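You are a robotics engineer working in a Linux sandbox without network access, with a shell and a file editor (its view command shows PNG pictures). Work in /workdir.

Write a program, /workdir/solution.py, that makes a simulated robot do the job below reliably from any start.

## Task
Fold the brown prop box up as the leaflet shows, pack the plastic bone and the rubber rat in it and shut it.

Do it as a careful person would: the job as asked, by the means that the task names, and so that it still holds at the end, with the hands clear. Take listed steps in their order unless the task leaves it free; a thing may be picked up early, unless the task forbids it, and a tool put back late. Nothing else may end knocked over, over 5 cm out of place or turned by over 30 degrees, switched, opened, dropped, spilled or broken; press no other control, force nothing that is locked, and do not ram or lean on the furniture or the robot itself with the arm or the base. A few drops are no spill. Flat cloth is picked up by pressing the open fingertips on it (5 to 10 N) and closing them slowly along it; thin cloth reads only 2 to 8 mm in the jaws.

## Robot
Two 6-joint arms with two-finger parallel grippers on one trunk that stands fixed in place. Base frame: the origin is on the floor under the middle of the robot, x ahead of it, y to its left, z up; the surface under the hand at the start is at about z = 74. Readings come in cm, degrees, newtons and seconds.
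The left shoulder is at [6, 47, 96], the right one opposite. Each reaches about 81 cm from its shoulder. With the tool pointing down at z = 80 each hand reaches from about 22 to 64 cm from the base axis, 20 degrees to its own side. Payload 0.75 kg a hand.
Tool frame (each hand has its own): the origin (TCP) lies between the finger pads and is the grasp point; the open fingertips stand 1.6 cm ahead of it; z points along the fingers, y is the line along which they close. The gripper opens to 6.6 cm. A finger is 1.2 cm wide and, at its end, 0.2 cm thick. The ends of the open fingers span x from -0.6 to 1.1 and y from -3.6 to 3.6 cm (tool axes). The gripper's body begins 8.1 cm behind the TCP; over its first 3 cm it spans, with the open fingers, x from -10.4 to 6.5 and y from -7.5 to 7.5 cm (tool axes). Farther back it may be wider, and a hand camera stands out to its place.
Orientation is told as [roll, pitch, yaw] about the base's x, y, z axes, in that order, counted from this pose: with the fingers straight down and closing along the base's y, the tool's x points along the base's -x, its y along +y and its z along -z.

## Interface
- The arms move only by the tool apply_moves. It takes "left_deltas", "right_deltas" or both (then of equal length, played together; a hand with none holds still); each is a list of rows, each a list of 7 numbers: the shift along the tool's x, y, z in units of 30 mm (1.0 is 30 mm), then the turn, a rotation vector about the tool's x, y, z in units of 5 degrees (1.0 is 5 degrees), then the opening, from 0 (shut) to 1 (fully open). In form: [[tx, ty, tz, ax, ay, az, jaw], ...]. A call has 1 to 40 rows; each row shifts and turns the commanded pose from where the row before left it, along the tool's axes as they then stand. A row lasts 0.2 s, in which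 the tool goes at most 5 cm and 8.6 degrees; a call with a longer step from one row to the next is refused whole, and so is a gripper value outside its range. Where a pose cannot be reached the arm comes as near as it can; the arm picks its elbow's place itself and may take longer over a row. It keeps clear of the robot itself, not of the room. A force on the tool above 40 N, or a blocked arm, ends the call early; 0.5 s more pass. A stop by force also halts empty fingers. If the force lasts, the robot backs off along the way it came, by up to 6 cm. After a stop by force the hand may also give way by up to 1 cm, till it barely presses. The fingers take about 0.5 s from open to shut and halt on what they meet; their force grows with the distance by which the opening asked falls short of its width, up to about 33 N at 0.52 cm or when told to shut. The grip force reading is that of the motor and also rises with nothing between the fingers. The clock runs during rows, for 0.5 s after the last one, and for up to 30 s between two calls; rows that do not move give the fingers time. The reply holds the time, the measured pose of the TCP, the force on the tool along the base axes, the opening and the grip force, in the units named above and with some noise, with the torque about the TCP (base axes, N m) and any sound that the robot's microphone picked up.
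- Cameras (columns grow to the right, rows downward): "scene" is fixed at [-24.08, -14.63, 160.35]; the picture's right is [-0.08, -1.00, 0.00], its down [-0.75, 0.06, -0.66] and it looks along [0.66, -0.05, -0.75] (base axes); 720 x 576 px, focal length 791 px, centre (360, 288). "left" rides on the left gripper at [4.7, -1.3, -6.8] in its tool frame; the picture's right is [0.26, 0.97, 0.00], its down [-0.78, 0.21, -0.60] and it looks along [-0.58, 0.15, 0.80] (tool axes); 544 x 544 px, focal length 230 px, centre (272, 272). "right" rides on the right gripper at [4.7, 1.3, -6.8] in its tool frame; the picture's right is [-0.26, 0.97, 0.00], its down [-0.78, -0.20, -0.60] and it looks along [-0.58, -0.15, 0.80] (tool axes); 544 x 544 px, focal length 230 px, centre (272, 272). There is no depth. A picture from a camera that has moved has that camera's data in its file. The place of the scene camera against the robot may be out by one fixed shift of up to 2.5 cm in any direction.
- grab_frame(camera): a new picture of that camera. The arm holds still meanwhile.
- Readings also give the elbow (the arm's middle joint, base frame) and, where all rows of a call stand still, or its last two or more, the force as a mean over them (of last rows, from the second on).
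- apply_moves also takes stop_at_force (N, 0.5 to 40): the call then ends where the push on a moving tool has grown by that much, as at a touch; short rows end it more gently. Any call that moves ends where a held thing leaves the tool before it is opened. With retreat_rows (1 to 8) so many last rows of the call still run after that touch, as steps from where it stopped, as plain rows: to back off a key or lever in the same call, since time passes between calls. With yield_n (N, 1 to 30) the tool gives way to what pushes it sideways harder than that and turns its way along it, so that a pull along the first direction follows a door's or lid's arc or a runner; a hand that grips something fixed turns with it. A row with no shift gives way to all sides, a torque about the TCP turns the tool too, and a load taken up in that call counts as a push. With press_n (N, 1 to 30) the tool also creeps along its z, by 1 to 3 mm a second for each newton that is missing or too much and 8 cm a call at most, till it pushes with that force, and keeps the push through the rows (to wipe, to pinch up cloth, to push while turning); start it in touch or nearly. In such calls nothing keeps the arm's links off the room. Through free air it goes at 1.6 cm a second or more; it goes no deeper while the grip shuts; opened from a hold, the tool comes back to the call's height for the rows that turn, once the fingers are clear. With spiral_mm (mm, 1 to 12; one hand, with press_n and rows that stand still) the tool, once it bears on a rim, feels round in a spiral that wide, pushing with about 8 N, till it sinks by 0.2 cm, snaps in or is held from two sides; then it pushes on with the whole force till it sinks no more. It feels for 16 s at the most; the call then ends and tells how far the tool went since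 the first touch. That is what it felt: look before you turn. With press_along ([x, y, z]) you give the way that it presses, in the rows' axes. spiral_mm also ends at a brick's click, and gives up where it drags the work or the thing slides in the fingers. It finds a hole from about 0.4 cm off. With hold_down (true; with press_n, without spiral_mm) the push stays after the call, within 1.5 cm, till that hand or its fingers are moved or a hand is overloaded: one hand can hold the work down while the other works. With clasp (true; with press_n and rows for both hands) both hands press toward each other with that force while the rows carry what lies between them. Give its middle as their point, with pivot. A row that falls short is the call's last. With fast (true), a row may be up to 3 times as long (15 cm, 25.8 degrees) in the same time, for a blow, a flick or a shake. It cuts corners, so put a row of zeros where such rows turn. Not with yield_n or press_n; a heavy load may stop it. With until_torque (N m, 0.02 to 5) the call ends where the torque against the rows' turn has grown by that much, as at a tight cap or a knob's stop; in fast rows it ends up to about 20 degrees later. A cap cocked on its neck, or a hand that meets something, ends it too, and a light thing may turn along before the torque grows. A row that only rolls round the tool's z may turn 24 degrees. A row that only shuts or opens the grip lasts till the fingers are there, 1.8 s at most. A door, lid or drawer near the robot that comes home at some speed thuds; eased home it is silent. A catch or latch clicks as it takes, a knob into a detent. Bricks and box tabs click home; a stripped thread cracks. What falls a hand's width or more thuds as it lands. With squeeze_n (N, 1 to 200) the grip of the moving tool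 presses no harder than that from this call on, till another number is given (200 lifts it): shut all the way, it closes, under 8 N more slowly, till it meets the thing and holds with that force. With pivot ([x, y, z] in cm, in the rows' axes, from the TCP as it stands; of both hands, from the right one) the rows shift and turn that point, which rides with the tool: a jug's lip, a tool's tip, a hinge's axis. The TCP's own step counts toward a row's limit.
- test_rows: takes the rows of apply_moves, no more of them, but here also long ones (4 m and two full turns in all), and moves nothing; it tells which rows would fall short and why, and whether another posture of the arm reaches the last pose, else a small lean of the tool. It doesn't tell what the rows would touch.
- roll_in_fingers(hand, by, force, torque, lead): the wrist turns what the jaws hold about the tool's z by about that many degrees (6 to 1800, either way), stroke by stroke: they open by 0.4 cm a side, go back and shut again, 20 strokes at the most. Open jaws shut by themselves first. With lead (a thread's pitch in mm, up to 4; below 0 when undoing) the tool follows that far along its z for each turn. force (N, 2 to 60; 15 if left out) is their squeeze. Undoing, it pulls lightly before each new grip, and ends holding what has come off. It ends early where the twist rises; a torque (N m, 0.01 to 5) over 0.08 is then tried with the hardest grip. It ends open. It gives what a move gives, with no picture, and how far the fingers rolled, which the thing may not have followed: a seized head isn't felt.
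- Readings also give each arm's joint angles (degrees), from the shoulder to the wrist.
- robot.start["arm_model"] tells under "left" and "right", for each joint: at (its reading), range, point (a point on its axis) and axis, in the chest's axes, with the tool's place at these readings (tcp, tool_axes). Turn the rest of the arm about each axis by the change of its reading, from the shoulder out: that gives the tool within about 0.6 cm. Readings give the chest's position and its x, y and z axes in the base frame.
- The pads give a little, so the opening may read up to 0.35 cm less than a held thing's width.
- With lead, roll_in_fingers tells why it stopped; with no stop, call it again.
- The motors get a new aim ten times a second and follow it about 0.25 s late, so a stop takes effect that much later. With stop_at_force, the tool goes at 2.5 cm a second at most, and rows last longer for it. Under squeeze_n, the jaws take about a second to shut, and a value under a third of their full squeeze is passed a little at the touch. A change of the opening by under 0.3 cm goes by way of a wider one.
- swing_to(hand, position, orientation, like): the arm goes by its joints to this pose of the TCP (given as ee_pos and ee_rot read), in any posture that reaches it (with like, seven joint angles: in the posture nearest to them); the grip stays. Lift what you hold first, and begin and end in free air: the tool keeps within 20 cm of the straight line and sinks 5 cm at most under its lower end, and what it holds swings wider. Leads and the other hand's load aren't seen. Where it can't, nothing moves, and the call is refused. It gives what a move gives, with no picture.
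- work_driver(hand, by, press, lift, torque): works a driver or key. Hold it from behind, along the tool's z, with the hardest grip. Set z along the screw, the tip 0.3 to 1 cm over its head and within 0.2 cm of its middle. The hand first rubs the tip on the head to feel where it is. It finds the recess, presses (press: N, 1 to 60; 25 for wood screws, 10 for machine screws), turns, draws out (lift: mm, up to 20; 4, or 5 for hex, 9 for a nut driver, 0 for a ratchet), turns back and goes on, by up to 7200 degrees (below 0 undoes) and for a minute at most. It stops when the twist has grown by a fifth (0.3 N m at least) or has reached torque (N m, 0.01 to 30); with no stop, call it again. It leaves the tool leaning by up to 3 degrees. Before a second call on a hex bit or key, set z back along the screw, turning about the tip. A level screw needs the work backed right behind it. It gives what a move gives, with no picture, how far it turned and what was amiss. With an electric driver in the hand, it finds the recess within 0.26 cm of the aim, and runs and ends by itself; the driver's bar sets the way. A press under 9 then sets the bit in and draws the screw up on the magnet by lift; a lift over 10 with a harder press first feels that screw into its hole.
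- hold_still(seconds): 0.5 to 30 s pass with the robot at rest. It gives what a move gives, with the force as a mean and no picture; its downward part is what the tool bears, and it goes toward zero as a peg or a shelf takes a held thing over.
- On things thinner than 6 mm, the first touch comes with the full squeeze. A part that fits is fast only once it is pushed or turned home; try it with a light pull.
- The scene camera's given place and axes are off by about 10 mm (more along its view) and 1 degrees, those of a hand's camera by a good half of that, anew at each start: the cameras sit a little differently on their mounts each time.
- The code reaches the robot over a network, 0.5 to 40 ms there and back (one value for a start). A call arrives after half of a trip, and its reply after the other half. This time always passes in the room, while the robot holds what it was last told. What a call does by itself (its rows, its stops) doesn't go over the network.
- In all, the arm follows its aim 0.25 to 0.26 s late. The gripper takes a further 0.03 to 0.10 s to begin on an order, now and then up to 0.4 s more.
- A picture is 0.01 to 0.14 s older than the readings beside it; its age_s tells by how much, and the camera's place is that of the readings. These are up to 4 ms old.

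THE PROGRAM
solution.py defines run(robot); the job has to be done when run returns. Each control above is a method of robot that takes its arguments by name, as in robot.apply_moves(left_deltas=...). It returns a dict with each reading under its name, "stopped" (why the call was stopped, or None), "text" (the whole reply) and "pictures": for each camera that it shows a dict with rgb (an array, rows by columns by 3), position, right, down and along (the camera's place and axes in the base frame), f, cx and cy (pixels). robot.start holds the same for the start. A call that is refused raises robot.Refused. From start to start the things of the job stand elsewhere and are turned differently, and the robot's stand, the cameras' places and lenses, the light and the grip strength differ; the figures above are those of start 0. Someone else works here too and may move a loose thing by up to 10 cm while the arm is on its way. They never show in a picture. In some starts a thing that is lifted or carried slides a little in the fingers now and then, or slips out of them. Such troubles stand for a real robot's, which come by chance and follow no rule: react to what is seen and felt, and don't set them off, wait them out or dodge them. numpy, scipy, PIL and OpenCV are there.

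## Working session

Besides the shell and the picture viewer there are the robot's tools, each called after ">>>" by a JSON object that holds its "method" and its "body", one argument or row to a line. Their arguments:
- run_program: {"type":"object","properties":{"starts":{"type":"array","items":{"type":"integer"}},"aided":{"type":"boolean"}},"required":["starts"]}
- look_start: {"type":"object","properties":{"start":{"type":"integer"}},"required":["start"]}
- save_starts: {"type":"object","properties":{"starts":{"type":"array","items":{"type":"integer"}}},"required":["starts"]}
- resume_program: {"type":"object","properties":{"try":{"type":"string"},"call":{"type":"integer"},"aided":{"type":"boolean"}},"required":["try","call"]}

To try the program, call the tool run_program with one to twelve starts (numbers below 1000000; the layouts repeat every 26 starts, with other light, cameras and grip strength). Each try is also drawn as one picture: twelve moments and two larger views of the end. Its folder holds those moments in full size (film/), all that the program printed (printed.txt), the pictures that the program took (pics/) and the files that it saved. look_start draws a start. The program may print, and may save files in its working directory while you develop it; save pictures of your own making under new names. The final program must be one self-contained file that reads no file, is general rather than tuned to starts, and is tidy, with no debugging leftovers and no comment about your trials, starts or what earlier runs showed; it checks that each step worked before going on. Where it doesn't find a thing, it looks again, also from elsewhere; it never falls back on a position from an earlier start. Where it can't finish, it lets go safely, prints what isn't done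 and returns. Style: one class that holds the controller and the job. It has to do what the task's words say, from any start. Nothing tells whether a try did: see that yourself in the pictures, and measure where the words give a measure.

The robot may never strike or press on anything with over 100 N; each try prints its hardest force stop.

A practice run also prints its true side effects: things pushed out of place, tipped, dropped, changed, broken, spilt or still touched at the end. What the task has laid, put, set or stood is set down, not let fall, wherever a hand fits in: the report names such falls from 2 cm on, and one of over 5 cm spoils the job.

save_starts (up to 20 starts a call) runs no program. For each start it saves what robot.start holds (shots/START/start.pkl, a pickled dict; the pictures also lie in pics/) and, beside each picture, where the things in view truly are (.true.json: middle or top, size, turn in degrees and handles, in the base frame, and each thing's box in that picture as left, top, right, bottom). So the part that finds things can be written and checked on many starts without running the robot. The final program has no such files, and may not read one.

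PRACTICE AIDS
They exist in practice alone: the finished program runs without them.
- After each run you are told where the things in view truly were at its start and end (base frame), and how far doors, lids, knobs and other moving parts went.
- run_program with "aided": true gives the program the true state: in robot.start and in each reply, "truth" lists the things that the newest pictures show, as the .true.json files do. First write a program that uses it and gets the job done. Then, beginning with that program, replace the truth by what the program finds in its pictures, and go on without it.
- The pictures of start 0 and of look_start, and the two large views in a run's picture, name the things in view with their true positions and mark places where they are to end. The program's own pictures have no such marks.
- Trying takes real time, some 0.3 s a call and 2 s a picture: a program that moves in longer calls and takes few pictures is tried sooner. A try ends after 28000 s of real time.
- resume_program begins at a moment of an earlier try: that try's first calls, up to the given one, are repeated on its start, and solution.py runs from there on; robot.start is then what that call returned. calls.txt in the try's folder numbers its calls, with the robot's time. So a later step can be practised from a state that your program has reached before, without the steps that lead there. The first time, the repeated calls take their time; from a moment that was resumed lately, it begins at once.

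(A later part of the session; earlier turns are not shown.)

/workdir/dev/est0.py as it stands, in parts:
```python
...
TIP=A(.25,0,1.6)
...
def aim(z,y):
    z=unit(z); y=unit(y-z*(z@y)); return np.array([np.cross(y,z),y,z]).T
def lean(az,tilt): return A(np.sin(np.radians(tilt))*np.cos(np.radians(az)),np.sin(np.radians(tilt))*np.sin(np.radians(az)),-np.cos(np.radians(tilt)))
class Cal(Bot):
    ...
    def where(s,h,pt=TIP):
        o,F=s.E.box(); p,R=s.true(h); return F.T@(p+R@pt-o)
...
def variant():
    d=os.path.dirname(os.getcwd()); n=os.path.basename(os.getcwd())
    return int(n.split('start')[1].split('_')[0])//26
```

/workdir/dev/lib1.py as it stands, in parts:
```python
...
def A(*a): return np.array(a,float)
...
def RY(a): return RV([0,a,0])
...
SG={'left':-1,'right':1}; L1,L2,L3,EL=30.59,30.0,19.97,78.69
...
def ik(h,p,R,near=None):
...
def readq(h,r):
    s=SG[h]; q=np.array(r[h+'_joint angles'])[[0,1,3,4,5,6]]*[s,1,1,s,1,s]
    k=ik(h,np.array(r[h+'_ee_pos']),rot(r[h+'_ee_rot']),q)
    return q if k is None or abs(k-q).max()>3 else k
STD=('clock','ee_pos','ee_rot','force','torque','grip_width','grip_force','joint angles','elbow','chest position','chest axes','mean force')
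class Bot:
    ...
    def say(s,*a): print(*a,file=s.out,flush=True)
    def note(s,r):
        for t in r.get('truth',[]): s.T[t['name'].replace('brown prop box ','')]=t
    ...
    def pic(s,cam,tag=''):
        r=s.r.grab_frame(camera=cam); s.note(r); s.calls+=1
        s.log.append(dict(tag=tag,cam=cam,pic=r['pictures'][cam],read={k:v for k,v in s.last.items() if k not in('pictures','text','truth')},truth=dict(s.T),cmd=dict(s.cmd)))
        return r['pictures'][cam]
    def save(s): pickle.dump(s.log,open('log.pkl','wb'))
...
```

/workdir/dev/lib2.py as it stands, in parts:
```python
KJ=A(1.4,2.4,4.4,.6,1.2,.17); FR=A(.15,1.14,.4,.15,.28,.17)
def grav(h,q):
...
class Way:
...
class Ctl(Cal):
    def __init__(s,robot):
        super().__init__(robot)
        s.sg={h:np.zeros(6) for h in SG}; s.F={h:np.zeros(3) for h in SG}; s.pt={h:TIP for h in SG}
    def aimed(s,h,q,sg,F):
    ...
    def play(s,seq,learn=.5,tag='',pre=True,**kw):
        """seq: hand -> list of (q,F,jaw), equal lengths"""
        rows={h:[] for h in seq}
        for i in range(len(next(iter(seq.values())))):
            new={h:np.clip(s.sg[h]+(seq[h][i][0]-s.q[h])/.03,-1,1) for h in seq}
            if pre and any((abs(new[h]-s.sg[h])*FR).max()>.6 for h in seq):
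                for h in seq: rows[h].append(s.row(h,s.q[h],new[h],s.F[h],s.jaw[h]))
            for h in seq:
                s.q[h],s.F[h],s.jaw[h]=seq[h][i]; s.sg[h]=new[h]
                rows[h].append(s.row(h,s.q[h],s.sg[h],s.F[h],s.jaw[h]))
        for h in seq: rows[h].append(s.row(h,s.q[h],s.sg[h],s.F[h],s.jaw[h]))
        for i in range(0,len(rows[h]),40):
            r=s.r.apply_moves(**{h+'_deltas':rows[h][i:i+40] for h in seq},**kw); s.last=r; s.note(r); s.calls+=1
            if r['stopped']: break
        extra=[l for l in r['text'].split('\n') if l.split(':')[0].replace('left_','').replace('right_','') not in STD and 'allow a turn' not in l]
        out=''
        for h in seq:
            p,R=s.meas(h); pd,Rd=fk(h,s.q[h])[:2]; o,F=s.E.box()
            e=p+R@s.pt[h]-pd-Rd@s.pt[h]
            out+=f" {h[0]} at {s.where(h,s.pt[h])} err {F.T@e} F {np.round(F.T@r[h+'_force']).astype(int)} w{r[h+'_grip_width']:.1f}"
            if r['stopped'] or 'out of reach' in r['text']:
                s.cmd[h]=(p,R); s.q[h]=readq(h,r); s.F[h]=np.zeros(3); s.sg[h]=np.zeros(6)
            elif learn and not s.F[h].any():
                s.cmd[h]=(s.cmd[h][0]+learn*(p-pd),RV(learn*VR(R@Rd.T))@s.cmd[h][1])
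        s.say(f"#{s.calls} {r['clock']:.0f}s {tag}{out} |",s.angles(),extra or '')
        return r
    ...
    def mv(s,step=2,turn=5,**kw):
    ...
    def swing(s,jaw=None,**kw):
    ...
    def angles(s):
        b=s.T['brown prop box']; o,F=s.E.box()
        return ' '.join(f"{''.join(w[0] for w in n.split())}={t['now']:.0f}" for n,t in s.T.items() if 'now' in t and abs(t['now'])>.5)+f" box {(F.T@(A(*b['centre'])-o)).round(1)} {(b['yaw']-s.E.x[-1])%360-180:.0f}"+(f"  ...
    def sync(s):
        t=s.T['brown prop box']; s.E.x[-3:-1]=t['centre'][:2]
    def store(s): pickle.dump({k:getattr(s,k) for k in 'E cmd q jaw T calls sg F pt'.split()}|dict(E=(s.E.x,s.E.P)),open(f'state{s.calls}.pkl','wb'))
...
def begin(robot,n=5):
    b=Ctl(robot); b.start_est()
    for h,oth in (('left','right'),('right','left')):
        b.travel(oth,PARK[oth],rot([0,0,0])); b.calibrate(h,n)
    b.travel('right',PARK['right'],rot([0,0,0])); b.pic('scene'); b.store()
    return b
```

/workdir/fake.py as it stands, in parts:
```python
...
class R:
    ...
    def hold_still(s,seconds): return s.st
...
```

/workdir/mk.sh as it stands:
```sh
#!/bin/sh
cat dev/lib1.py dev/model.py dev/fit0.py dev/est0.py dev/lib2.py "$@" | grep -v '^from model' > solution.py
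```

```bash
cd /workdir; grep -h "stopped" runs/010_start51/log.txt | head -1 | cut -c100-500
python3 - <<'EOF'
s=open('dev/lib2.py').read()
s=s.replace("KJ=A(1.4,2.4,4.4,.6,1.2,.17)","KJ=A(1.4,4.2,5,.8,1.2,.17)")
s=s.replace("not in STD and 'allow a turn' not in l]\n        out=''","not in STD and 'allow a turn' not in l and 'stops so far' not in l]\n        out=''")
s=s.replace("""out+=f" {h[0]} at {s.where(h,s.pt[h])} err {F.T@e} F {np.round(F.T@r[h+'_force']).astype(int)} w{r[h+'_grip_width']:.1f}\"""",
"""out+=f" {h[0]} {V(s.where(h,s.pt[h]))} e{V(F.T@e)} F{V(F.T@r[h+'_force'],0)} w{r[h+'_grip_width']:.1f}"
            s.rec.append(dict(h=h,qc=ik(h,*s.cmd[h],s.q[h]),qm=readq(h,r),qd=s.q[h],sg=s.sg[h],F=r[h+'_force'],T=r[h+'_torque'],Fd=s.F[h],stop=r['stopped'],n=s.calls))""")
s=s.replace("s.pt={h:TIP for h in SG}","s.pt={h:TIP for h in SG}; s.rec=[]")
s=s.replace("""f" box {(F.T@(A(*b['centre'])-o)).round(1)} {""","""f" B{V((F.T@(A(*b['centre'])-o))[:2])}{""")
s=s.replace("""s.say(f"#{s.calls} {r['clock']:.0f}s {tag}{out} |",s.angles(),extra or '')""","""s.say(f"#{s.calls} {tag}{out} |",s.angles(),' '.join(extra)[:200])""")
s=s.replace("    def sync(s):","    def save(s): pickle.dump(s.log,open('log.pkl','wb')); pickle.dump(s.rec,open('rec.pkl','wb'))\n    def wait(s,t): s.last=s.r.hold_still(seconds=t); s.calls+=1; s.note(s.last); s.say(f'#{s.calls} wait',t,s.angles())\n    def sync(s):")
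s=s.replace("s.E.x[-3:-1]=t['centre'][:2]","s.E.x[-3:-1]=t['centre'][:2]; d=(t['yaw']-s.E.x[-1])%360-180; s.E.x[-1]+=d if abs(d)>.9 else 0")
s=s.replace("b.pic('scene'); b.store()\n    return b","b.pic('scene'); b.store(); b.say('BEGIN')\n    return b")
s="def V(v,d=1): return '('+','.join(f'{x+0:.{d}f}' for x in np.round(v,d)+0.)+')'\n"+s
open('dev/lib2.py','w').write(s)
EOF
cat > lg.sh <<'EOF'
#!/bin/sh
r=$1; shift
for s in "$@"; do echo "== $s"; sed -n '/BEGIN/,$p' runs/${r}_start$s/log.txt | grep -v -e BEGIN -e '^look' | cut -c1-260; done
EOF
chmod +x lg.sh
cat > dev/e8.py <<'EOF'
def run(robot):
    b=begin(robot,6); v=variant()
    if v<2:
        ln=[0,28][v]
        def S(x,z,phi,w,F=0):
            R=RY(phi)@aim(lean(90,ln),A(-1,0,0))
            return Way(A(x,-4,z+.6*np.sin(np.radians(ln)))+R[:,1]*(w/2+.15),R,F=(0,0,-F),jaw=min(1,w/6.59),pt=TIP)
        b.swing(right=S(-7.4,6,-3,6.5)); b.mv(right=S(-7.4,1.3,-3,6.5)); b.mv(right=S(-7.4,.3,-3,6.5,4),step=.5); b.pic('right')
        b.mv(right=S(-7.4,.3,-2.5,6.5,10))
        b.mv(right=S(-7.4,.3,-2.5,5.0,10),squeeze_n=10); b.wait(.5); b.pic('right')
        for phi in (0,3,8,16,24): b.mv(right=S(-7.4,.3,phi,5.0,10))
        b.pic('right')
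        b.mv(right=S(-7.4,.3,24,6.5,10)); b.wait(3)
    else:
        h,hold,edge,az,lev={2:('right',(11,2),(-13.05,-2),0,21.2),3:('right',(0,2),(0,-33.95),90,25.3),4:('left',(0,2),(0,18.82),-90,10.15),5:('left',(-4,0),(-10.3,14.28),-90,5.95)}[v]
        o='left' if h=='right' else 'right'
        Rh=aim(lean(-70 if o=='left' else 70,35 if v==2 else 28),A(-1,0,0))
        b.swing(**{o:Way((*hold,6),Rh,jaw=0)}); b.mv(**{o:Way((*hold,1.5))}); b.mv(**{o:Way((*hold,.6),F=(0,0,-14))},step=.5)
        d=lean(az,90); tilt=28 if v==2 else 55; e=A(*edge,.12); up=A(0,0,1)
        R=aim(lean(az,tilt),-d); pt=A(.25,3.4,1.6)
        if v==4: R=aim(lean(az,tilt),d); pt=A(.25,-3.4,1.6)
        if v==3: R=aim(lean(az,tilt),-d)
        b.swing(**{h:Way(e-d+6*up,R,jaw=1,pt=pt)}); b.mv(**{h:Way(e-d+up)}); b.mv(**{h:Way(e-d*.8,F=-up)},step=.5); b.pic(h)
        b.mv(**{h:Way(e,F=3*d-.5*up)},step=.3); b.pic(h)
        P=lambda a,r=lev:e+d*(lev-r*np.cos(np.radians(a)))+up*r*np.sin(np.radians(a))
        a1=np.degrees(2.5/lev)
        b.mv(**{h:[Way(P(a1*t),F=3*d) for t in (.2,.5,1)]}); b.pic(h)
        b.mv(**{h:Way(P(a1)-d*1.5)},learn=0); b.pic(h)
        b.mv(**{h:[Way(e-d*1.5+up*.1),Way(e+d*1.5+up*.1)]},step=.7,learn=0); b.pic(h)
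        if v==2:
            b.mv(left=[Way((11,2,3)),Way((0,2,4)),Way((-3,3,.6),F=(0,0,-14))]); lev=4.9
        for a in (30,60,90,115):
            if v==3 and a>60: break
            b.mv(**{h:[Way(P(t,lev-1.2)) for t in (a-20,a-10,a)]},step=1,learn=0); b.mv(**{h:[Way(P(t,lev-1.2)) for t in (a-15,max(a-30,8),max(a-45,8))]},step=1,learn=0)
            if a in(60,115): b.pic('scene')
        b.wait(10)
    b.pic('scene'); b.save()
EOF
./mk.sh dev/e8.py; for s in 25 51 77 103 129 155; do python3 fake.py $s 1 2>&1 | tail -2; done
```

```text
['stops so far: 1, the hardest at 40 N', 'stopped in row 3 (right hand): the force on the tool passed its limit at 40 N (the readings are from after the stop); the commanded pose is now the measured one']
#44 wait 3  B(0.0,0.0)0

#44 wait 3  B(0.0,0.0)0

                              ^^^^^^^^^^^^^^^^^^^^^^^^^^^^^^^^^^^^^^^^^^^^
RuntimeError: no reach left [11.  2.  6.] [ -41.35   71.15   23.61  -20.11   55.62 -126.72]
#49 wait 10  B(0.0,0.0)0

#54 wait 10  B(0.0,0.0)0

#54 wait 10  B(0.0,0.0)0
```

```bash
cd /workdir; sed -i "s/Rh=aim(lean(-70 if o=='left' else 70,35 if v==2 else 28),A(-1,0,0))/Rh=aim(lean(-55 if o=='left' else 70,48 if v==2 else 28),A(-1,0,0))/" dev/e8.py; ./mk.sh dev/e8.py; for s in 77 155; do python3 fake.py $s 1 2>&1 | tail -2; done
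```

```text
#55 wait 10  B(0.0,0.0)0

#54 wait 10  B(0.0,0.0)0
```

>>> {"method": "run_program", "body": {
  "starts": [25,51,77,103,129,155],
  "aided": true
}}

```text
start 25: the program ran to its end; ended at 67 s after 45 calls; force stops 0; side effects: prop box is still touched; picture: runs/011_start25/film.png
truly, at the start (base frame, cm): brown prop box middle [44.2, -6.5, 74.1], turned 179.0 degrees; plastic bone middle [34.6, 13.5, 75.2], turned -138.0 degrees; brown prop box inside top [44.2, -6.6, 74.3], turned 179.0 degrees; rubber rat middle [63.7, 10.3, 75.3], turned -69.0 degrees; brown prop box right back ear middle [33.4, -17.3, 74.1], turned to 0.0 degrees (shut 90.0, open 0.0); brown prop box right side middle [33.6, -6.2, 74.1], turned to 0.0 degrees (shut 90.0, open 0.0); brown prop box back wall middle [44.0, -17.6, 74.1], turned to -0.0 degrees (shut 90.0, open 0.0); brown prop box right lid wing middle [34.1, -28.3, 74.1], turned to 0.0 degrees (shut 90.0, open 0.0); brown prop box right front ear middle [33.9, 5.0, 74.1], turned to -0.0 degrees (shut 90.0, open 0.0); brown prop box lid middle [43.7, -28.2, 74.1], turned to 0.0 degrees (shut 90.0, open 0.0); brown prop box inner wall middle [44.6, 10.2, 74.1], turned to 0.0 degrees (shut 90.0, open 0.0); brown prop box wall top middle [44.6, 7.4, 74.1], turned to -0.0 degrees (shut 90.0, open 0.0); brown prop box front wall middle [44.5, 4.7, 74.1], turned to -0.0 degrees (shut 90.0, open 0.0); brown prop box left back ear middle [54.6, -17.8, 74.1], turned to 0.0 degrees (shut 90.0, open 0.0); brown prop box left side middle [54.8, -6.7, 74.1], turned to 0.0 degrees (shut 90.0, open 0.0); brown prop box left lid wing middle [53.3, -28.7, 74.1], turned to 0.0 degrees (shut 90.0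, open 0.0)
truly, at the end (base frame, cm): brown prop box middle [44.9, -6.2, 74.1], turned 178.0 degrees; plastic bone middle [34.6, 13.5, 75.2], turned -138.0 degrees; brown prop box inside top [44.9, -6.4, 74.3], turned 178.0 degrees; rubber rat middle [63.7, 10.3, 75.3], turned -69.0 degrees; brown prop box right side middle [34.3, -5.9, 74.2], turned to 1.0 degrees (shut 90.0, open 0.0); brown prop box right back ear middle [34.0, -16.9, 74.2], turned to 0.2 degrees (shut 90.0, open 0.0); brown prop box back wall middle [44.6, -17.3, 74.2], turned to 0.1 degrees (shut 90.0, open 0.0); brown prop box right front ear middle [34.7, 5.4, 74.2], turned to 0.5 degrees (shut 90.0, open 0.0); brown prop box front wall middle [45.3, 4.9, 74.2], turned to 0.7 degrees (shut 90.0, open 0.0); brown prop box right lid wing middle [34.7, -27.9, 74.2], turned to 0.2 degrees (shut 90.0, open 0.0); brown prop box wall top middle [45.4, 7.7, 74.2], turned to -0.0 degrees (shut 90.0, open 0.0); brown prop box lid middle [44.3, -27.9, 74.2], turned to -0.1 degrees (shut 90.0, open 0.0); brown prop box left side middle [55.6, -6.5, 74.2], turned to 0.0 degrees (shut 90.0, open 0.0); brown prop box left back ear middle [55.2, -17.6, 74.2], turned to 0.0 degrees (shut 90.0, open 0.0); brown prop box inner wall middle [45.4, 10.5, 74.2], turned to -0.0 degrees (shut 90.0, open 0.0); brown prop box left front ear middle [55.9, 4.7, 74.2], turned to 0.3 degrees (shut 90.0, open 0.0)
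truly, parts that move: brown prop box right back ear turns from 90 (shut) to 0 (open) degrees: 0 at the start, 0 to 0.2 on the way, 0.2 at the end; brown prop box right side turns from 90 (shut) to 0 (open) degrees: 0 at the start, 0 to 5.5 on the way, 1 at the end; brown prop box back wall turns from 90 (shut) to 0 (open) degrees: -0 at the start, -0 to 0.1 on the way, 0.1 at the end; brown prop box right lid wing turns from 90 (shut) to 0 (open) degrees: 0 at the start, 0 to 0.2 on the way, 0.2 at the end; brown prop box right front ear turns from 90 (shut) to 0 (open) degrees: -0 at the start, -0 to 0.5 on the way, 0.5 at the end; brown prop box lid turns from 90 (shut) to 0 (open) degrees: 0 at the start, -0.1 to 0 on the way, -0.1 at the end; brown prop box inner wall turns from 90 (shut) to 0 (open) degrees: 0 at the start, 0 to 0 on the way, -0 at the end; brown prop box wall top turns from 90 (shut) to 0 (open) degrees: -0 at the start, -0 to -0 on the way, -0 at the end

start 51: the program ran to its end; ended at 67 s after 45 calls; force stops 0; side effects: prop box is still touched; picture: runs/011_start51/film.png
truly, at the start (base frame, cm): brown prop box middle [44.2, -6.5, 74.1], turned 179.0 degrees; plastic bone middle [34.6, 13.5, 75.2], turned -138.0 degrees; brown prop box inside top [44.2, -6.6, 74.3], turned 179.0 degrees; rubber rat middle [63.7, 10.3, 75.3], turned -69.0 degrees; brown prop box inner wall middle [44.6, 10.2, 74.1], turned to 0.0 degrees (shut 90.0, open 0.0); brown prop box wall top middle [44.6, 7.4, 74.1], turned to -0.0 degrees (shut 90.0, open 0.0); brown prop box right front ear middle [33.9, 5.0, 74.1], turned to -0.0 degrees (shut 90.0, open 0.0); brown prop box front wall middle [44.5, 4.7, 74.1], turned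 to -0.0 degrees (shut 90.0, open 0.0); brown prop box right back ear middle [33.4, -17.3, 74.1], turned to 0.0 degrees (shut 90.0, open 0.0); brown prop box right side middle [33.6, -6.2, 74.1], turned to 0.0 degrees (shut 90.0, open 0.0); brown prop box back wall middle [44.0, -17.6, 74.1], turned to -0.0 degrees (shut 90.0, open 0.0); brown prop box right lid wing middle [34.1, -28.3, 74.1], turned to 0.0 degrees (shut 90.0, open 0.0); brown prop box left front ear middle [55.1, 4.5, 74.1], turned to -0.0 degrees (shut 90.0, open 0.0); brown prop box lid middle [43.7, -28.2, 74.1], turned to 0.0 degrees (shut 90.0, open 0.0); brown prop box left back ear middle [54.6, -17.8, 74.1], turned to 0.0 degrees (shut 90.0, open 0.0); brown prop box left side middle [54.8, -6.7, 74.1], turned to 0.0 degrees (shut 90.0, open 0.0)
truly, at the end (base frame, cm): brown prop box middle [44.4, -6.4, 74.1], turned 179.0 degrees; plastic bone middle [34.6, 13.5, 75.2], turned -138.0 degrees; rubber rat middle [63.7, 10.3, 75.3], turned -69.0 degrees; brown prop box right side middle [33.8, -6.2, 74.6], turned to 9.7 degrees (shut 90.0, open 0.0); brown prop box right back ear middle [33.6, -17.3, 74.6], turned to 0.1 degrees (shut 90.0, open 0.0); brown prop box back wall middle [44.2, -17.5, 74.1], turned to 0.1 degrees (shut 90.0, open 0.0); brown prop box right front ear middle [34.1, 5.0, 74.6], turned to -0.0 degrees (shut 90.0, open 0.0); brown prop box right lid wing middle [34.4, -28.3, 74.2], turned to 0.0 degrees (shut 90.0, open 0.0); brown prop box front wall middle [44.7, 4.7, 74.2], turned to 0.2 degrees (shut 90.0, open 0.0); brown prop box lid middle [44.0, -28.1, 74.2], turned to -0.0 degrees (shut 90.0, open 0.0); brown prop box wall top middle [44.7, 7.5, 74.2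], turned to -0.0 degrees (shut 90.0, open 0.0); brown prop box left side middle [55.0, -6.6, 74.2], turned to 0.0 degrees (shut 90.0, open 0.0); brown prop box left back ear middle [54.8, -17.7, 74.2], turned to 0.0 degrees (shut 90.0, open 0.0); brown prop box inner wall middle [44.8, 10.2, 74.2], turned to -0.0 degrees (shut 90.0, open 0.0); brown prop box left front ear middle [55.3, 4.6, 74.2], turned to 0.1 degrees (shut 90.0, open 0.0); brown prop box left lid wing middle [53.6, -28.7, 74.2], turned to -0.0 degrees (shut 90.0, open 0.0)
truly, parts that move: brown prop box inner wall turns from 90 (shut) to 0 (open) degrees: 0 at the start, 0 to 0 on the way, -0 at the end; brown prop box wall top turns from 90 (shut) to 0 (open) degrees: -0 at the start, -0 to -0 on the way, -0 at the end; brown prop box right front ear turns from 90 (shut) to 0 (open) degrees: -0 at the start, -0 to -0 on the way, -0 at the end; brown prop box front wall turns from 90 (shut) to 0 (open) degrees: -0 at the start, -0 to 0.2 on the way, 0.2 at the end; brown prop box right back ear turns from 90 (shut) to 0 (open) degrees: 0 at the start, 0 to 0.1 on the way, 0.1 at the end; brown prop box right side turns from 90 (shut) to 0 (open) degrees: 0 at the start, 0 to 30.1 on the way, 9.7 at the end; brown prop box back wall turns from 90 (shut) to 0 (open) degrees: -0 at the start, -0 to 0.1 on the way, 0.1 at the end; brown prop box right lid wing turns from 90 (shut) to 0 (open) degrees: 0 at the start, 0 to 0 on the way, 0 at the end

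start 77: the program crashed; ended at 49 s after 29 calls; force stops 1, the hardest at 40 N; side effects: none; picture: runs/011_start77/film.png
truly, at the start (base frame, cm): brown prop box middle [44.2, -6.5, 74.1], turned 179.0 degrees; plastic bone middle [34.6, 13.5, 75.2], turned -138.0 degrees; brown prop box inside top [44.2, -6.6, 74.3], turned 179.0 degrees; rubber rat middle [63.7, 10.3, 75.3], turned -69.0 degrees; brown prop box right front ear middle [33.9, 5.0, 74.1], turned to -0.0 degrees (shut 90.0, open 0.0); brown prop box right back ear middle [33.4, -17.3, 74.1], turned to 0.0 degrees (shut 90.0, open 0.0); brown prop box inner wall middle [44.6, 10.2, 74.1], turned to 0.0 degrees (shut 90.0, open 0.0); brown prop box right side middle [33.6, -6.2, 74.1], turned to 0.0 degrees (shut 90.0, open 0.0); brown prop box wall top middle [44.6, 7.4, 74.1], turned to -0.0 degrees (shut 90.0, open 0.0); brown prop box front wall middle [44.5, 4.7, 74.1], turned to -0.0 degrees (shut 90.0, open 0.0); brown prop box back wall middle [44.0, -17.6, 74.1], turned to -0.0 degrees (shut 90.0, open 0.0); brown prop box right lid wing middle [34.1, -28.3, 74.1], turned to 0.0 degrees (shut 90.0, open 0.0); brown prop box lid middle [43.7, -28.2, 74.1], turned to 0.0 degrees (shut 90.0, open 0.0); brown prop box left front ear middle [55.1, 4.5, 74.1], turned to -0.0 degrees (shut 90.0, open 0.0); brown prop box left back ear middle [54.6, -17.8, 74.1], turned to 0.0 degrees (shut 90.0, open 0.0); brown prop box left side middle [54.8, -6.7, 74.1], turned to 0.0 degrees (shut 90.0, open 0.0)
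truly, at the end (base frame, cm): brown prop box middle [44.2, -6.5, 74.1], turned 179.0 degrees; plastic bone middle [34.6, 13.5, 75.2], turned -138.0 degrees; brown prop box inside top [44.2, -6.6, 74.3], turned 179.0 degrees; rubber rat middle [63.7, 10.3, 75.3], turned -69.0 degrees; brown prop box inner wall middle [44.6, 10.2, 74.1], turned to 0.0 degrees (shut 90.0, open 0.0); brown prop box wall top middle [44.6, 7.4, 74.1], turned to -0.0 degrees (shut 90.0, open 0.0); brown prop box right front ear middle [33.9, 5.0, 74.1], turned to -0.0 degrees (shut 90.0, open 0.0); brown prop box front wall middle [44.5, 4.7, 74.1], turned to -0.0 degrees (shut 90.0, open 0.0); brown prop box right lid wing middle [34.1, -28.3, 74.1], turned to 0.0 degrees (shut 90.0, open 0.0); brown prop box lid flap middle [43.5, -38.3, 74.1], turned to 0.0 degrees (shut 90.0, open 0.0); brown prop box left front ear middle [55.1, 4.5, 74.1], turned to -0.0 degrees (shut 90.0, open 0.0); brown prop box lid middle [43.7, -28.2, 74.1], turned to 0.0 degrees (shut 90.0, open 0.0); brown prop box right side middle [33.6, -6.2, 74.1], turned to 0.0 degrees (shut 90.0, open 0.0); brown prop box right back ear middle [33.4, -17.3, 74.1], turned to 0.0 degrees (shut 90.0, open 0.0); brown prop box left lid wing middle [53.3, -28.7, 74.1], turned to 0.0 degrees (shut 90.0, open 0.0); brown prop box left side middle [54.8, -6.7, 74.1], turned to 0.0 degrees (shut 90.0, open 0.0)
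truly, parts that move: brown prop box right front ear turns from 90 (shut) to 0 (open) degrees: -0 at the start, -0 to -0 on the way, -0 at the end; brown prop box right back ear turns from 90 (shut) to 0 (open) degrees: 0 at the start, 0 to 0 on the way, 0 at the end; brown prop box inner wall turns from 90 (shut) to 0 (open) degrees: 0 at the start, 0 to 0 on the way, 0 at the end; brown prop box right side turns from 90 (shut) to 0 (open) degrees: 0 at the start, 0 to 0 on the way, 0 at the end; brown prop box wall top turns from 90 (shut) to 0 (open) degrees: -0 at the start, -0 to -0 on the way, -0 at the end; brown prop box front wall turns from 90 (shut) to 0 (open) degrees: -0 at the start, -0 to -0 on the way, -0 at the end; brown prop box back wall turns from 90 (shut) to 0 (open) degrees: -0 at the start, -0 to -0 on the way, -0 at the end; brown prop box right lid wing turns from 90 (shut) to 0 (open) degrees: 0 at the start, 0 to 0 on the way, 0 at the end
Traceback (most recent call last):
  File "solution.py", line 401, in run
    b.swing(**{o:Way((*hold,6),Rh,jaw=0)}); b.mv(**{o:Way((*hold,1.5))}); b.mv(**{o:Way((*hold,.6),F=(0,0,-14))},step=.5)
                                            ~~~~^^^^^^^^^^^^^^^^^^^^^^^^
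  File "solution.py", line 354, in mv
    q=s.solve(h,p+(w.p-p)*t,RV(rv*t)@R,s.pt[h],q); seq[h].append((q,F+(Fb@w.F-F)*t,j+(w.jaw-j)*t))
  File "solution.py", line 333, in solve
    if margin(q)<2: s.save(); raise RuntimeError(f'no reach {h} {pb} {q}')
                              ^^^^^^^^^^^^^^^^^^^^^^^^^^^^^^^^^^^^^^^^^^^^
RuntimeError: no reach left [8.41 5.76 4.96] None

start 103: the program ran to its end; ended at 98 s after 50 calls; force stops 0; side effects: prop box is still touched; picture: runs/011_start103/film.png
truly, at the start (base frame, cm): brown prop box middle [44.2, -6.5, 74.1], turned 179.0 degrees; plastic bone middle [34.6, 13.5, 75.2], turned -138.0 degrees; brown prop box inside top [44.2, -6.6, 74.3], turned 179.0 degrees; rubber rat middle [63.7, 10.3, 75.3], turned -69.0 degrees; brown prop box right side middle [33.6, -6.2, 74.1], turned to 0.0 degrees (shut 90.0, open 0.0); brown prop box inner wall middle [44.6, 10.2, 74.1], turned to 0.0 degrees (shut 90.0, open 0.0); brown prop box right back ear middle [33.4, -17.3, 74.1], turned to 0.0 degrees (shut 90.0, open 0.0); brown prop box wall top middle [44.6, 7.4, 74.1], turned to -0.0 degrees (shut 90.0, open 0.0); brown prop box right front ear middle [33.9, 5.0, 74.1], turned to -0.0 degrees (shut 90.0, open 0.0); brown prop box front wall middle [44.5, 4.7, 74.1], turned to -0.0 degrees (shut 90.0, open 0.0); brown prop box back wall middle [44.0, -17.6, 74.1], turned to -0.0 degrees (shut 90.0, open 0.0); brown prop box right lid wing middle [34.1, -28.3, 74.1], turned to 0.0 degrees (shut 90.0, open 0.0); brown prop box left side middle [54.8, -6.7, 74.1], turned to 0.0 degrees (shut 90.0, open 0.0); brown prop box left front ear middle [55.1, 4.5, 74.1], turned to -0.0 degrees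 (shut 90.0, open 0.0); brown prop box lid middle [43.7, -28.2, 74.1], turned to 0.0 degrees (shut 90.0, open 0.0); brown prop box left back ear middle [54.6, -17.8, 74.1], turned to 0.0 degrees (shut 90.0, open 0.0)
truly, at the end (base frame, cm): brown prop box middle [44.3, -6.3, 74.1], turned 179.0 degrees; plastic bone middle [34.6, 13.5, 75.2], turned -138.0 degrees; brown prop box inside top [44.3, -6.5, 74.3], turned 179.0 degrees; rubber rat middle [63.7, 10.3, 75.3], turned -69.0 degrees; brown prop box lid flap middle [43.7, -38.0, 76.7], turned to 1.0 degrees (shut 90.0, open 0.0); brown prop box front wall middle [44.5, 4.8, 74.2], turned to 0.0 degrees (shut 90.0, open 0.0); brown prop box right side middle [33.6, -6.1, 74.2], turned to 0.0 degrees (shut 90.0, open 0.0); brown prop box wall top middle [44.5, 7.6, 74.2], turned to -0.0 degrees (shut 90.0, open 0.0); brown prop box left side middle [54.9, -6.5, 74.2], turned to 0.0 degrees (shut 90.0, open 0.0); brown prop box right front ear middle [33.9, 5.1, 74.2], turned to 0.0 degrees (shut 90.0, open 0.0); brown prop box lid middle [43.9, -28.0, 75.3], turned to 8.0 degrees (shut 90.0, open 0.0); brown prop box inner wall middle [44.6, 10.3, 74.2], turned to -0.0 degrees (shut 90.0, open 0.0); brown prop box left front ear middle [55.1, 4.7, 74.2], turned to 0.0 degrees (shut 90.0, open 0.0); brown prop box back wall middle [44.1, -17.5, 74.1], turned to 0.0 degrees (shut 90.0, open 0.0); brown prop box right lid wing middle [34.2, -28.1, 75.3], turned to 0.1 degrees (shut 90.0, open 0.0); brown prop box left lid wing middle [53.4, -28.5, 75.3], turned to 0.1 degrees (shut 90.0, open 0.0)
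truly, parts that move: brown prop box right side turns from 90 (shut) to 0 (open) degrees: 0 at the start, 0 to 0 on the way, 0 at the end; brown prop box inner wall turns from 90 (shut) to 0 (open) degrees: 0 at the start, 0 to 0 on the way, -0 at the end; brown prop box right back ear turns from 90 (shut) to 0 (open) degrees: 0 at the start, 0 to 0 on the way, 0 at the end; brown prop box wall top turns from 90 (shut) to 0 (open) degrees: -0 at the start, -0 to -0 on the way, -0 at the end; brown prop box right front ear turns from 90 (shut) to 0 (open) degrees: -0 at the start, -0 to -0 on the way, 0 at the end; brown prop box front wall turns from 90 (shut) to 0 (open) degrees: -0 at the start, -0 to -0 on the way, 0 at the end; brown prop box back wall turns from 90 (shut) to 0 (open) degrees: -0 at the start, -0 to 5.6 on the way, 0 at the end; brown prop box right lid wing turns from 90 (shut) to 0 (open) degrees: 0 at the start, 0 to 0.1 on the way, 0.1 at the end

start 129: the program ran to its end; ended at 102 s after 55 calls; force stops 1, the hardest at 40 N; side effects: prop box is still touched; picture: runs/011_start129/film.png
truly, at the start (base frame, cm): brown prop box middle [44.2, -6.5, 74.1], turned 179.0 degrees; plastic bone middle [34.6, 13.5, 75.2], turned -138.0 degrees; brown prop box inside top [44.2, -6.6, 74.3], turned 179.0 degrees; rubber rat middle [63.7, 10.3, 75.3], turned -69.0 degrees; brown prop box right back ear middle [33.4, -17.3, 74.1], turned to 0.0 degrees (shut 90.0, open 0.0); brown prop box back wall middle [44.0, -17.6, 74.1], turned to -0.0 degrees (shut 90.0, open 0.0); brown prop box right side middle [33.6, -6.2, 74.1], turned to 0.0 degrees (shut 90.0, open 0.0); brown prop box right lid wing middle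 [34.1, -28.3, 74.1], turned to 0.0 degrees (shut 90.0, open 0.0); brown prop box lid middle [43.7, -28.2, 74.1], turned to 0.0 degrees (shut 90.0, open 0.0); brown prop box left back ear middle [54.6, -17.8, 74.1], turned to 0.0 degrees (shut 90.0, open 0.0); brown prop box left side middle [54.8, -6.7, 74.1], turned to 0.0 degrees (shut 90.0, open 0.0); brown prop box right front ear middle [33.9, 5.0, 74.1], turned to -0.0 degrees (shut 90.0, open 0.0); brown prop box left lid wing middle [53.3, -28.7, 74.1], turned to 0.0 degrees (shut 90.0, open 0.0); brown prop box front wall middle [44.5, 4.7, 74.1], turned to -0.0 degrees (shut 90.0, open 0.0); brown prop box inner wall middle [44.6, 10.2, 74.1], turned to 0.0 degrees (shut 90.0, open 0.0); brown prop box wall top middle [44.6, 7.4, 74.1], turned to -0.0 degrees (shut 90.0, open 0.0)
truly, at the end (base frame, cm): brown prop box middle [45.4, -7.2, 74.1], turned 178.0 degrees; plastic bone middle [34.6, 13.5, 75.2], turned -138.0 degrees; brown prop box inside top [45.4, -7.4, 74.3], turned 178.0 degrees; rubber rat middle [63.7, 10.3, 75.3], turned -69.0 degrees; brown prop box front wall middle [45.7, 3.9, 74.2], turned to 0.0 degrees (shut 90.0, open 0.0); brown prop box right side middle [34.8, -6.9, 74.2], turned to 0.2 degrees (shut 90.0, open 0.0); brown prop box left side middle [56.0, -7.5, 74.2], turned to 0.1 degrees (shut 90.0, open 0.0); brown prop box wall top middle [45.8, 6.7, 74.2], turned to -0.1 degrees (shut 90.0, open 0.0); brown prop box back wall middle [45.1, -18.3, 74.1], turned to 0.0 degrees (shut 90.0, open 0.0); brown prop box inner wall middle [45.8, 9.5, 74.1], turned to 0.1 degrees (shut 90.0, open 0.0); brown prop box right front ear middle [35.1, 4.4, 74.2], turned to 0.0 degrees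 (shut 90.0, open 0.0); brown prop box left front ear middle [56.3, 3.8, 74.2], turned to 0.1 degrees (shut 90.0, open 0.0); brown prop box right back ear middle [34.5, -17.9, 74.2], turned to 0.2 degrees (shut 90.0, open 0.0); brown prop box left back ear middle [55.6, -18.6, 74.2], turned to 0.1 degrees (shut 90.0, open 0.0); brown prop box lid middle [44.7, -28.9, 74.1], turned to -0.0 degrees (shut 90.0, open 0.0); brown prop box right lid wing middle [35.1, -28.9, 74.2], turned to 0.0 degrees (shut 90.0, open 0.0)
truly, parts that move: brown prop box right back ear turns from 90 (shut) to 0 (open) degrees: 0 at the start, 0 to 0.2 on the way, 0.2 at the end; brown prop box back wall turns from 90 (shut) to 0 (open) degrees: -0 at the start, -0 to -0 on the way, 0 at the end; brown prop box right side turns from 90 (shut) to 0 (open) degrees: 0 at the start, 0 to 0.2 on the way, 0.2 at the end; brown prop box right lid wing turns from 90 (shut) to 0 (open) degrees: 0 at the start, 0 to 0 on the way, 0 at the end; brown prop box lid turns from 90 (shut) to 0 (open) degrees: 0 at the start, 0 to 0 on the way, -0 at the end; brown prop box left back ear turns from 90 (shut) to 0 (open) degrees: 0 at the start, 0 to 0.1 on the way, 0.1 at the end; brown prop box left side turns from 90 (shut) to 0 (open) degrees: 0 at the start, 0 to 0.1 on the way, 0.1 at the end; brown prop box right front ear turns from 90 (shut) to 0 (open) degrees: -0 at the start, -0 to -0 on the way, 0 at the end

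start 155: the program ran to its end; ended at 95 s after 55 calls; force stops 1, the hardest at 40 N; side effects: prop box is still touched; picture: runs/011_start155/film.png
truly, at the start (base frame, cm): brown prop box middle [44.2, -6.5, 74.1], turned 179.0 degrees; plastic bone middle [34.6, 13.5, 75.2], turned -138.0 degrees; brown prop box inside top [44.2, -6.6, 74.3], turned 179.0 degrees; rubber rat middle [63.7, 10.3, 75.3], turned -69.0 degrees; brown prop box right back ear middle [33.4, -17.3, 74.1], turned to 0.0 degrees (shut 90.0, open 0.0); brown prop box inner wall middle [44.6, 10.2, 74.1], turned to 0.0 degrees (shut 90.0, open 0.0); brown prop box right side middle [33.6, -6.2, 74.1], turned to 0.0 degrees (shut 90.0, open 0.0); brown prop box wall top middle [44.6, 7.4, 74.1], turned to -0.0 degrees (shut 90.0, open 0.0); brown prop box right front ear middle [33.9, 5.0, 74.1], turned to -0.0 degrees (shut 90.0, open 0.0); brown prop box back wall middle [44.0, -17.6, 74.1], turned to -0.0 degrees (shut 90.0, open 0.0); brown prop box front wall middle [44.5, 4.7, 74.1], turned to -0.0 degrees (shut 90.0, open 0.0); brown prop box right lid wing middle [34.1, -28.3, 74.1], turned to 0.0 degrees (shut 90.0, open 0.0); brown prop box lid middle [43.7, -28.2, 74.1], turned to 0.0 degrees (shut 90.0, open 0.0); brown prop box left front ear middle [55.1, 4.5, 74.1], turned to -0.0 degrees (shut 90.0, open 0.0); brown prop box left back ear middle [54.6, -17.8, 74.1], turned to 0.0 degrees (shut 90.0, open 0.0); brown prop box left side middle [54.8, -6.7, 74.1], turned to 0.0 degrees (shut 90.0, open 0.0)
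truly, at the end (base frame, cm): brown prop box middle [44.3, -6.4, 74.1], turned 179.0 degrees; plastic bone middle [34.5, 9.5, 75.3], turned -145.0 degrees; brown prop box inside top [44.3, -6.6, 74.3], turned 179.0 degrees; rubber rat middle [63.7, 10.3, 75.3], turned -69.0 degrees; brown prop box right side middle [33.7, -6.1, 74.2], turned to 0.0 degrees (shut 90.0, open 0.0); brown prop box right front ear middle [34.0, 5.1, 74.2], turned to -0.0 degrees (shut 90.0, open 0.0); brown prop box back wall middle [44.0, -17.5, 74.2], turned to 0.0 degrees (shut 90.0, open 0.0); brown prop box right back ear middle [33.4, -17.2, 74.2], turned to 0.1 degrees (shut 90.0, open 0.0); brown prop box front wall middle [44.6, 4.7, 74.2], turned to 0.0 degrees (shut 90.0, open 0.0); brown prop box wall top middle [44.6, 7.5, 74.1], turned to -0.0 degrees (shut 90.0, open 0.0); brown prop box inner wall middle [44.7, 10.3, 74.1], turned to 0.0 degrees (shut 90.0, open 0.0); brown prop box left side middle [54.9, -6.6, 74.2], turned to 0.0 degrees (shut 90.0, open 0.0); brown prop box left back ear middle [54.6, -17.7, 74.2], turned to 0.0 degrees (shut 90.0, open 0.0); brown prop box left front ear middle [55.2, 4.6, 74.2], turned to -0.0 degrees (shut 90.0, open 0.0); brown prop box lid middle [43.8, -28.1, 74.2], turned to -0.0 degrees (shut 90.0, open 0.0); brown prop box right lid wing middle [34.2, -28.2, 74.2], turned to 0.0 degrees (shut 90.0, open 0.0)
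truly, parts that move: brown prop box right back ear turns from 90 (shut) to 0 (open) degrees: 0 at the start, 0 to 0.2 on the way, 0.1 at the end; brown prop box inner wall turns from 90 (shut) to 0 (open) degrees: 0 at the start, 0 to 0 on the way, 0 at the end; brown prop box right side turns from 90 (shut) to 0 (open) degrees: 0 at the start, 0 to 0.1 on the way, 0 at the end; brown prop box wall top turns from 90 (shut) to 0 (open) degrees: -0 at the start, -0 to -0 on the way, -0 at the end; brown prop box right front ear turns from 90 (shut) to 0 (open) degrees: -0 at the start, -0.1 to -0 on the way, -0 at the end; brown prop box back wall turns from 90 (shut) to 0 (open) degrees: -0 at the start, -0 to 0.1 on the way, 0 at the end; brown prop box front wall turns from 90 (shut) to 0 (open) degrees: -0 at the start, -0 to -0 on the way, 0 at the end; brown prop box right lid wing turns from 90 (shut) to 0 (open) degrees: 0 at the start, 0 to 0 on the way, 0 at the end
```

```bash
cd /workdir; ./lg.sh 011 25 51 77 103 129 155
```

```text
== 25
#29  r (-10.5,-4.5,5.7) e(0.3,-0.5,-0.1) F(-9,-13,4) w6.6 |  B(0.0,0.0)0 
#30  r (-10.9,-4.1,1.1) e(-0.1,-0.1,0.0) F(5,4,5) w6.6 |  B(0.0,0.0)0 
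#31  r (-11.1,-4.2,0.3) e(-0.3,-0.2,0.2) F(-4,-4,19) w6.6 |  B(0.0,0.0)0 
#33  r (-11.1,-4.1,0.3) e(-0.3,-0.1,0.2) F(-14,-16,19) w6.5 |  B(0.0,0.0)0 
#34  r (-10.3,-4.0,0.3) e(-0.3,0.0,0.2) F(-9,-12,18) w5.2 |  B(0.1,0.1)-1 
#35 wait 0.5  B(0.1,0.1)-1
#37  r (-10.3,-4.0,0.4) e(-0.2,0.0,0.1) F(-12,-15,17) w5.1 | rs=3 B(0.2,0.1)-1 
#38  r (-10.3,-4.0,0.6) e(-0.3,0.0,0.1) F(-12,-14,15) w5.1 | rs=6 B(0.2,0.1)-1 
#39  r (-10.2,-4.0,0.8) e(-0.1,0.0,0.1) F(-13,-15,18) w4.9 | rs=1 B(0.2,0.1)-1 
#40  r (-10.1,-3.9,1.1) e(-0.1,0.1,0.1) F(-15,-17,18) w4.9 | rs=1 B(0.2,0.1)-1 
#41  r (-10.0,-3.9,1.4) e(-0.1,0.1,0.1) F(-17,-17,17) w4.8 | rs=1 B(0.2,0.2)-1 
#43  r (-10.2,-3.7,1.8) e(0.3,0.3,0.1) F(18,17,0) w6.5 | rs=1 fw=1 B(0.8,0.3)-1 
#44 wait 3 rs=1 fw=1 B(0.7,0.3)-1
== 51
#29  r (-10.7,-4.2,5.8) e(0.1,-0.2,-0.3) F(-9,-10,6) w6.6 |  B(0.0,0.0)0 
#30  r (-10.8,-4.0,1.4) e(0.0,0.0,-0.1) F(-8,-9,7) w6.6 |  B(0.0,0.0)0 
#31  r (-10.6,-3.9,0.8) e(0.2,0.1,0.4) F(-7,-10,20) w6.6 |  B(0.0,0.0)0 
#33  r (-10.6,-4.0,0.7) e(0.2,0.0,0.3) F(-12,-11,19) w6.6 |  B(0.0,0.0)0 
#34  r (-10.3,-3.9,0.7) e(-0.2,0.1,0.2) F(-15,-11,21) w5.6 |  B(-0.1,0.1)0 
#35 wait 0.5  B(-0.1,0.2)0
#37  r (-10.2,-3.9,0.8) e(-0.2,0.1,0.2) F(-15,-10,19) w5.6 | rs=2 B(-0.1,0.2)0 
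#38  r (-10.2,-3.9,0.9) e(-0.2,0.1,0.2) F(-14,-11,18) w5.5 | rs=6 B(-0.1,0.2)0 
#39  r (-10.2,-3.9,1.2) e(-0.1,0.1,0.2) F(-14,-8,18) w5.5 | rs=12 B(0.0,0.2)0 
#40  r (-10.0,-3.9,1.5) e(-0.1,0.1,0.2) F(-15,-10,19) w5.5 | rs=21 B(0.0,0.2)0 
#41  r (-9.8,-3.9,1.9) e(0.0,0.1,0.2) F(-16,-10,19) w5.4 | rs=30 B(0.0,0.2)0 
#43  r (-10.1,-4.0,2.1) e(0.4,0.0,0.1) F(16,12,-1) w6.5 | rs=10 B(0.3,0.1)0 
#44 wait 3 rs=10 B(0.2,0.1)0
== 77
#29  l (-5.4,25.8,23.4) e(-16.2,23.9,17.1) F(5,-8,3) w0.0 |  B(0.0,0.0)0 stopped in row 8 (left hand): the force on the tool passed its limit at 40 N (the readings are from after the stop); the commanded pose is now the measured one
== 103
#29  l (0.2,2.3,6.2) e(0.2,0.3,0.2) F(-13,17,5) w0.0 |  B(0.0,0.0)0 
#30  l (0.2,1.9,1.6) e(0.2,-0.1,0.1) F(-13,17,6) w0.0 |  B(0.0,0.0)0 
#31  l (-0.1,2.0,0.4) e(-0.1,0.0,-0.2) F(12,-13,16) w0.0 |  B(0.0,0.0)0 
#32  r (0.0,-34.9,6.0) e(0.0,0.1,-0.1) F(-13,3,5) w6.6 |  B(0.0,0.0)0 
#33  r (0.2,-34.8,1.3) e(0.2,0.1,0.2) F(-12,2,8) w6.6 |  B(0.0,0.0)0 
#34  r (0.1,-34.7,0.4) e(0.1,0.0,0.3) F(-15,0,14) w6.5 |  B(0.0,0.0)0 
#36  r (0.1,-33.8,0.4) e(0.1,0.2,0.3) F(11,-10,-9) w6.6 |  B(0.0,0.0)0 
#38  r (0.1,-33.6,2.9) e(0.1,0.2,0.2) F(13,-10,-9) w6.6 | bw=2 l=4 lf=1 B(0.0,0.0)0 
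#40  r (-0.2,-35.0,2.6) e(-0.2,0.3,0.0) F(-12,5,6) w6.6 | lf=1 B(0.0,0.0)0 
#42  r (0.4,-33.7,0.4) e(0.4,-1.2,0.2) F(10,-17,-8) w6.6 |  B(0.1,0.1)0 
#44  r (0.3,-30.0,12.5) e(0.3,-0.4,0.3) F(-1,-6,-6) w6.6 | bw=6 l=29 lf=4 B(0.1,0.1)0 
#45  r (0.4,-33.4,3.6) e(0.4,-0.8,0.1) F(-9,-7,8) w6.6 | l=8 lf=4 B(0.1,0.1)0 
#46  r (-0.2,-20.9,20.8) e(-0.2,-0.2,-0.2) F(3,-1,-7) w6.6 | l=8 lf=1 B(0.1,0.2)0 
#47  r (0.0,-31.9,6.3) e(0.0,0.1,-0.1) F(-11,1,6) w6.6 | l=8 lf=1 B(0.1,0.2)0 
#49 wait 10 l=8 lf=1 B(0.1,0.2)0
== 129
#29  r (0.2,1.7,5.9) e(0.2,-0.3,-0.1) F(-12,-11,4) w0.0 |  B(0.0,0.0)0 
#30  r (0.0,2.0,1.5) e(0.0,0.0,0.0) F(-12,-12,7) w0.0 |  B(0.0,0.0)0 
#31  r (0.0,1.9,0.7) e(0.0,-0.1,0.1) F(-4,-6,21) w0.0 |  B(0.1,0.1)0 
#32  l (0.2,19.7,6.3) e(0.2,-0.1,0.2) F(-15,6,6) w6.6 |  B(0.1,0.1)0 
#33  l (0.1,19.7,1.1) e(0.1,-0.1,0.0) F(-10,5,8) w6.6 |  B(0.1,0.1)0 the left wrist leant on something, up to 10 N
#34  l (0.1,19.6,0.1) e(0.1,0.0,-0.1) F(-13,7,8) w6.6 |  B(0.1,0.1)0 
#36  l (0.0,19.0,0.1) e(0.0,0.2,0.0) F(-16,19,11) w6.6 |  B(0.1,0.1)0 the left wrist leant on something, up to 6 N
#38  l (0.0,18.5,2.7) e(0.0,0.0,0.1) F(15,1,-10) w6.6 | fw=6 iw=8 wt=9 B(0.1,0.1)0 
#40  l (0.0,19.9,2.7) e(0.0,-0.2,0.1) F(12,-7,-11) w6.6 |  B(0.1,0.1)0 
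#42  l (0.1,17.2,0.4) e(0.2,-0.1,0.2) F(-11,9,7) w6.6 |  B(0.1,0.1)-1 the left wrist leant on something, up to 6 N
#44  l (0.1,16.4,4.7) e(0.1,0.0,0.1) F(1,0,-10) w6.6 |  B(0.1,0.1)-1 
#45  l (0.0,17.4,1.4) e(0.0,-0.2,0.0) F(-13,5,8) w6.6 |  B(0.1,0.1)-1 
#46  l (0.2,13.1,7.9) e(0.2,0.0,0.1) F(-1,2,-8) w6.6 |  B(0.2,0.1)-1 
#47  l (-0.1,17.2,2.4) e(-0.1,-0.1,0.0) F(-2,0,4) w6.6 |  B(0.2,0.1)-1 
#49  l (0.9,9.5,8.9) e(0.9,0.9,-0.1) F(-16,22,7) w6.5 |  B(0.2,0.1)-1 
#50  l (0.0,14.9,6.4) e(-0.1,-0.1,-0.1) F(3,-2,5) w6.6 |  B(0.2,0.1)-1 
#51  l (2.0,8.5,8.1) e(2.0,3.6,-0.1) F(11,-9,-4) w6.6 |  B(1.3,-0.8)-1 stopped in row 13 (left hand): the force on the tool passed its limit at 40 N (the readings are from after the stop) (hand on the other arm); the commanded pose is now the measured one
#52  l (-0.1,11.5,9.4) e(0.0,-0.2,0.9) F(15,-11,-7) w6.6 |  B(1.2,-0.7)-1 
#54 wait 10  B(1.2,-0.7)-1
== 155
#29  r (-3.8,-0.1,5.7) e(0.2,-0.1,-0.3) F(-10,-12,5) w0.0 |  B(0.0,0.0)0 
#30  r (-4.0,-0.1,1.3) e(0.0,-0.1,-0.2) F(-10,-10,8) w0.0 |  B(0.0,0.0)0 
#31  r (-4.0,0.0,0.8) e(0.0,0.0,0.2) F(-1,-3,23) w0.0 |  B(0.1,0.1)0 
#32  l (-10.2,15.4,6.0) e(0.1,0.1,-0.1) F(0,2,6) w6.6 |  B(0.1,0.1)0 
#33  l (-10.2,15.0,1.5) e(0.2,-0.2,0.4) F(-9,7,10) w6.6 |  B(0.1,0.1)0 
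#34  l (-9.8,14.5,1.4) e(0.5,-0.6,1.3) F(-10,11,22) w6.4 |  B(0.1,0.1)0 
#36  l (-9.8,13.5,1.5) e(0.5,-0.8,1.3) F(-7,11,17) w6.4 |  B(0.1,0.1)0 
#38  l (-10.4,13.2,2.8) e(-0.1,-0.6,0.3) F(3,1,-10) w6.6 |  B(0.1,0.1)0 
#40  l (-10.4,15.3,2.5) e(-0.1,0.0,0.0) F(9,-8,-12) w6.6 |  B(0.1,0.1)0 
#42  l (-9.3,14.2,2.3) e(1.0,1.4,2.1) F(4,-3,3) w6.5 |  B(0.1,0.1)0 stopped in row 8 (left hand): the force on the tool passed its limit at 40 N (the readings are from after the stop); the commanded pose is now the measured one
#44  l (-10.4,12.7,2.2) e(-0.1,0.3,-0.3) F(2,0,-11) w6.6 |  B(0.1,0.1)0 
#45  l (-10.2,12.7,1.8) e(0.1,-0.3,1.0) F(-11,9,21) w6.4 |  B(0.1,0.1)0 
#46  l (-10.6,11.0,3.8) e(-0.3,0.3,-0.5) F(-2,4,-10) w6.6 |  B(0.1,0.1)0 
#47  l (-10.5,12.9,1.9) e(-0.2,0.0,0.5) F(1,-3,13) w6.5 |  B(0.1,0.1)0 
#49  l (-10.7,8.7,4.3) e(-0.4,0.3,-0.6) F(-8,10,6) w6.6 |  B(0.1,0.1)0 
#50  l (-10.5,12.0,3.1) e(-0.2,0.3,-0.3) F(2,-4,6) w6.6 |  B(0.1,0.1)0 
#51  l (-10.5,6.7,3.9) e(-0.2,0.4,-0.5) F(-7,10,7) w6.6 |  B(0.1,0.1)0 
#52  l (-10.6,10.3,4.2) e(-0.3,0.3,-0.4) F(10,-11,-9) w6.6 |  B(0.1,0.1)0 
#54 wait 10  B(0.1,0.1)0
```

```bash
cd /workdir; ls runs/011_start77/film runs/011_start129/film | tr '\n' ' '; python3 -c "
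import cv2,numpy as np,glob
a=sorted(glob.glob('runs/011_start77/film/*'))[-1]; b=sorted(glob.glob('runs/011_start129/film/*'))[6]; c=sorted(glob.glob('runs/011_start51/film/*'))[-2]; d=sorted(glob.glob('runs/011_start103/film/*'))[8]
I=[cv2.resize(cv2.imread(f),(720,576)) for f in (a,b,c,d)]
cv2.imwrite('v/a.png',cv2.convertScaleAbs(np.vstack([np.hstack(I[:2]),np.hstack(I[2:])]),alpha=1.5))"
```

```text
runs/011_start129/film: 00_0s.png 01_15s.png 02_20s.png 03_36s.png 04_46s.png 05_59s.png 06_65s.png 07_79s.png 08_85s.png 09_91s.png 10_102s.png 11_102s.png  runs/011_start77/film: 00_0s.png 01_8s.png 02_8s.png 03_15s.png 04_21s.png 05_29s.png 06_29s.png 07_36s.png 08_47s.png 09_47s.png 10_47s.png 11_49s.png 
```

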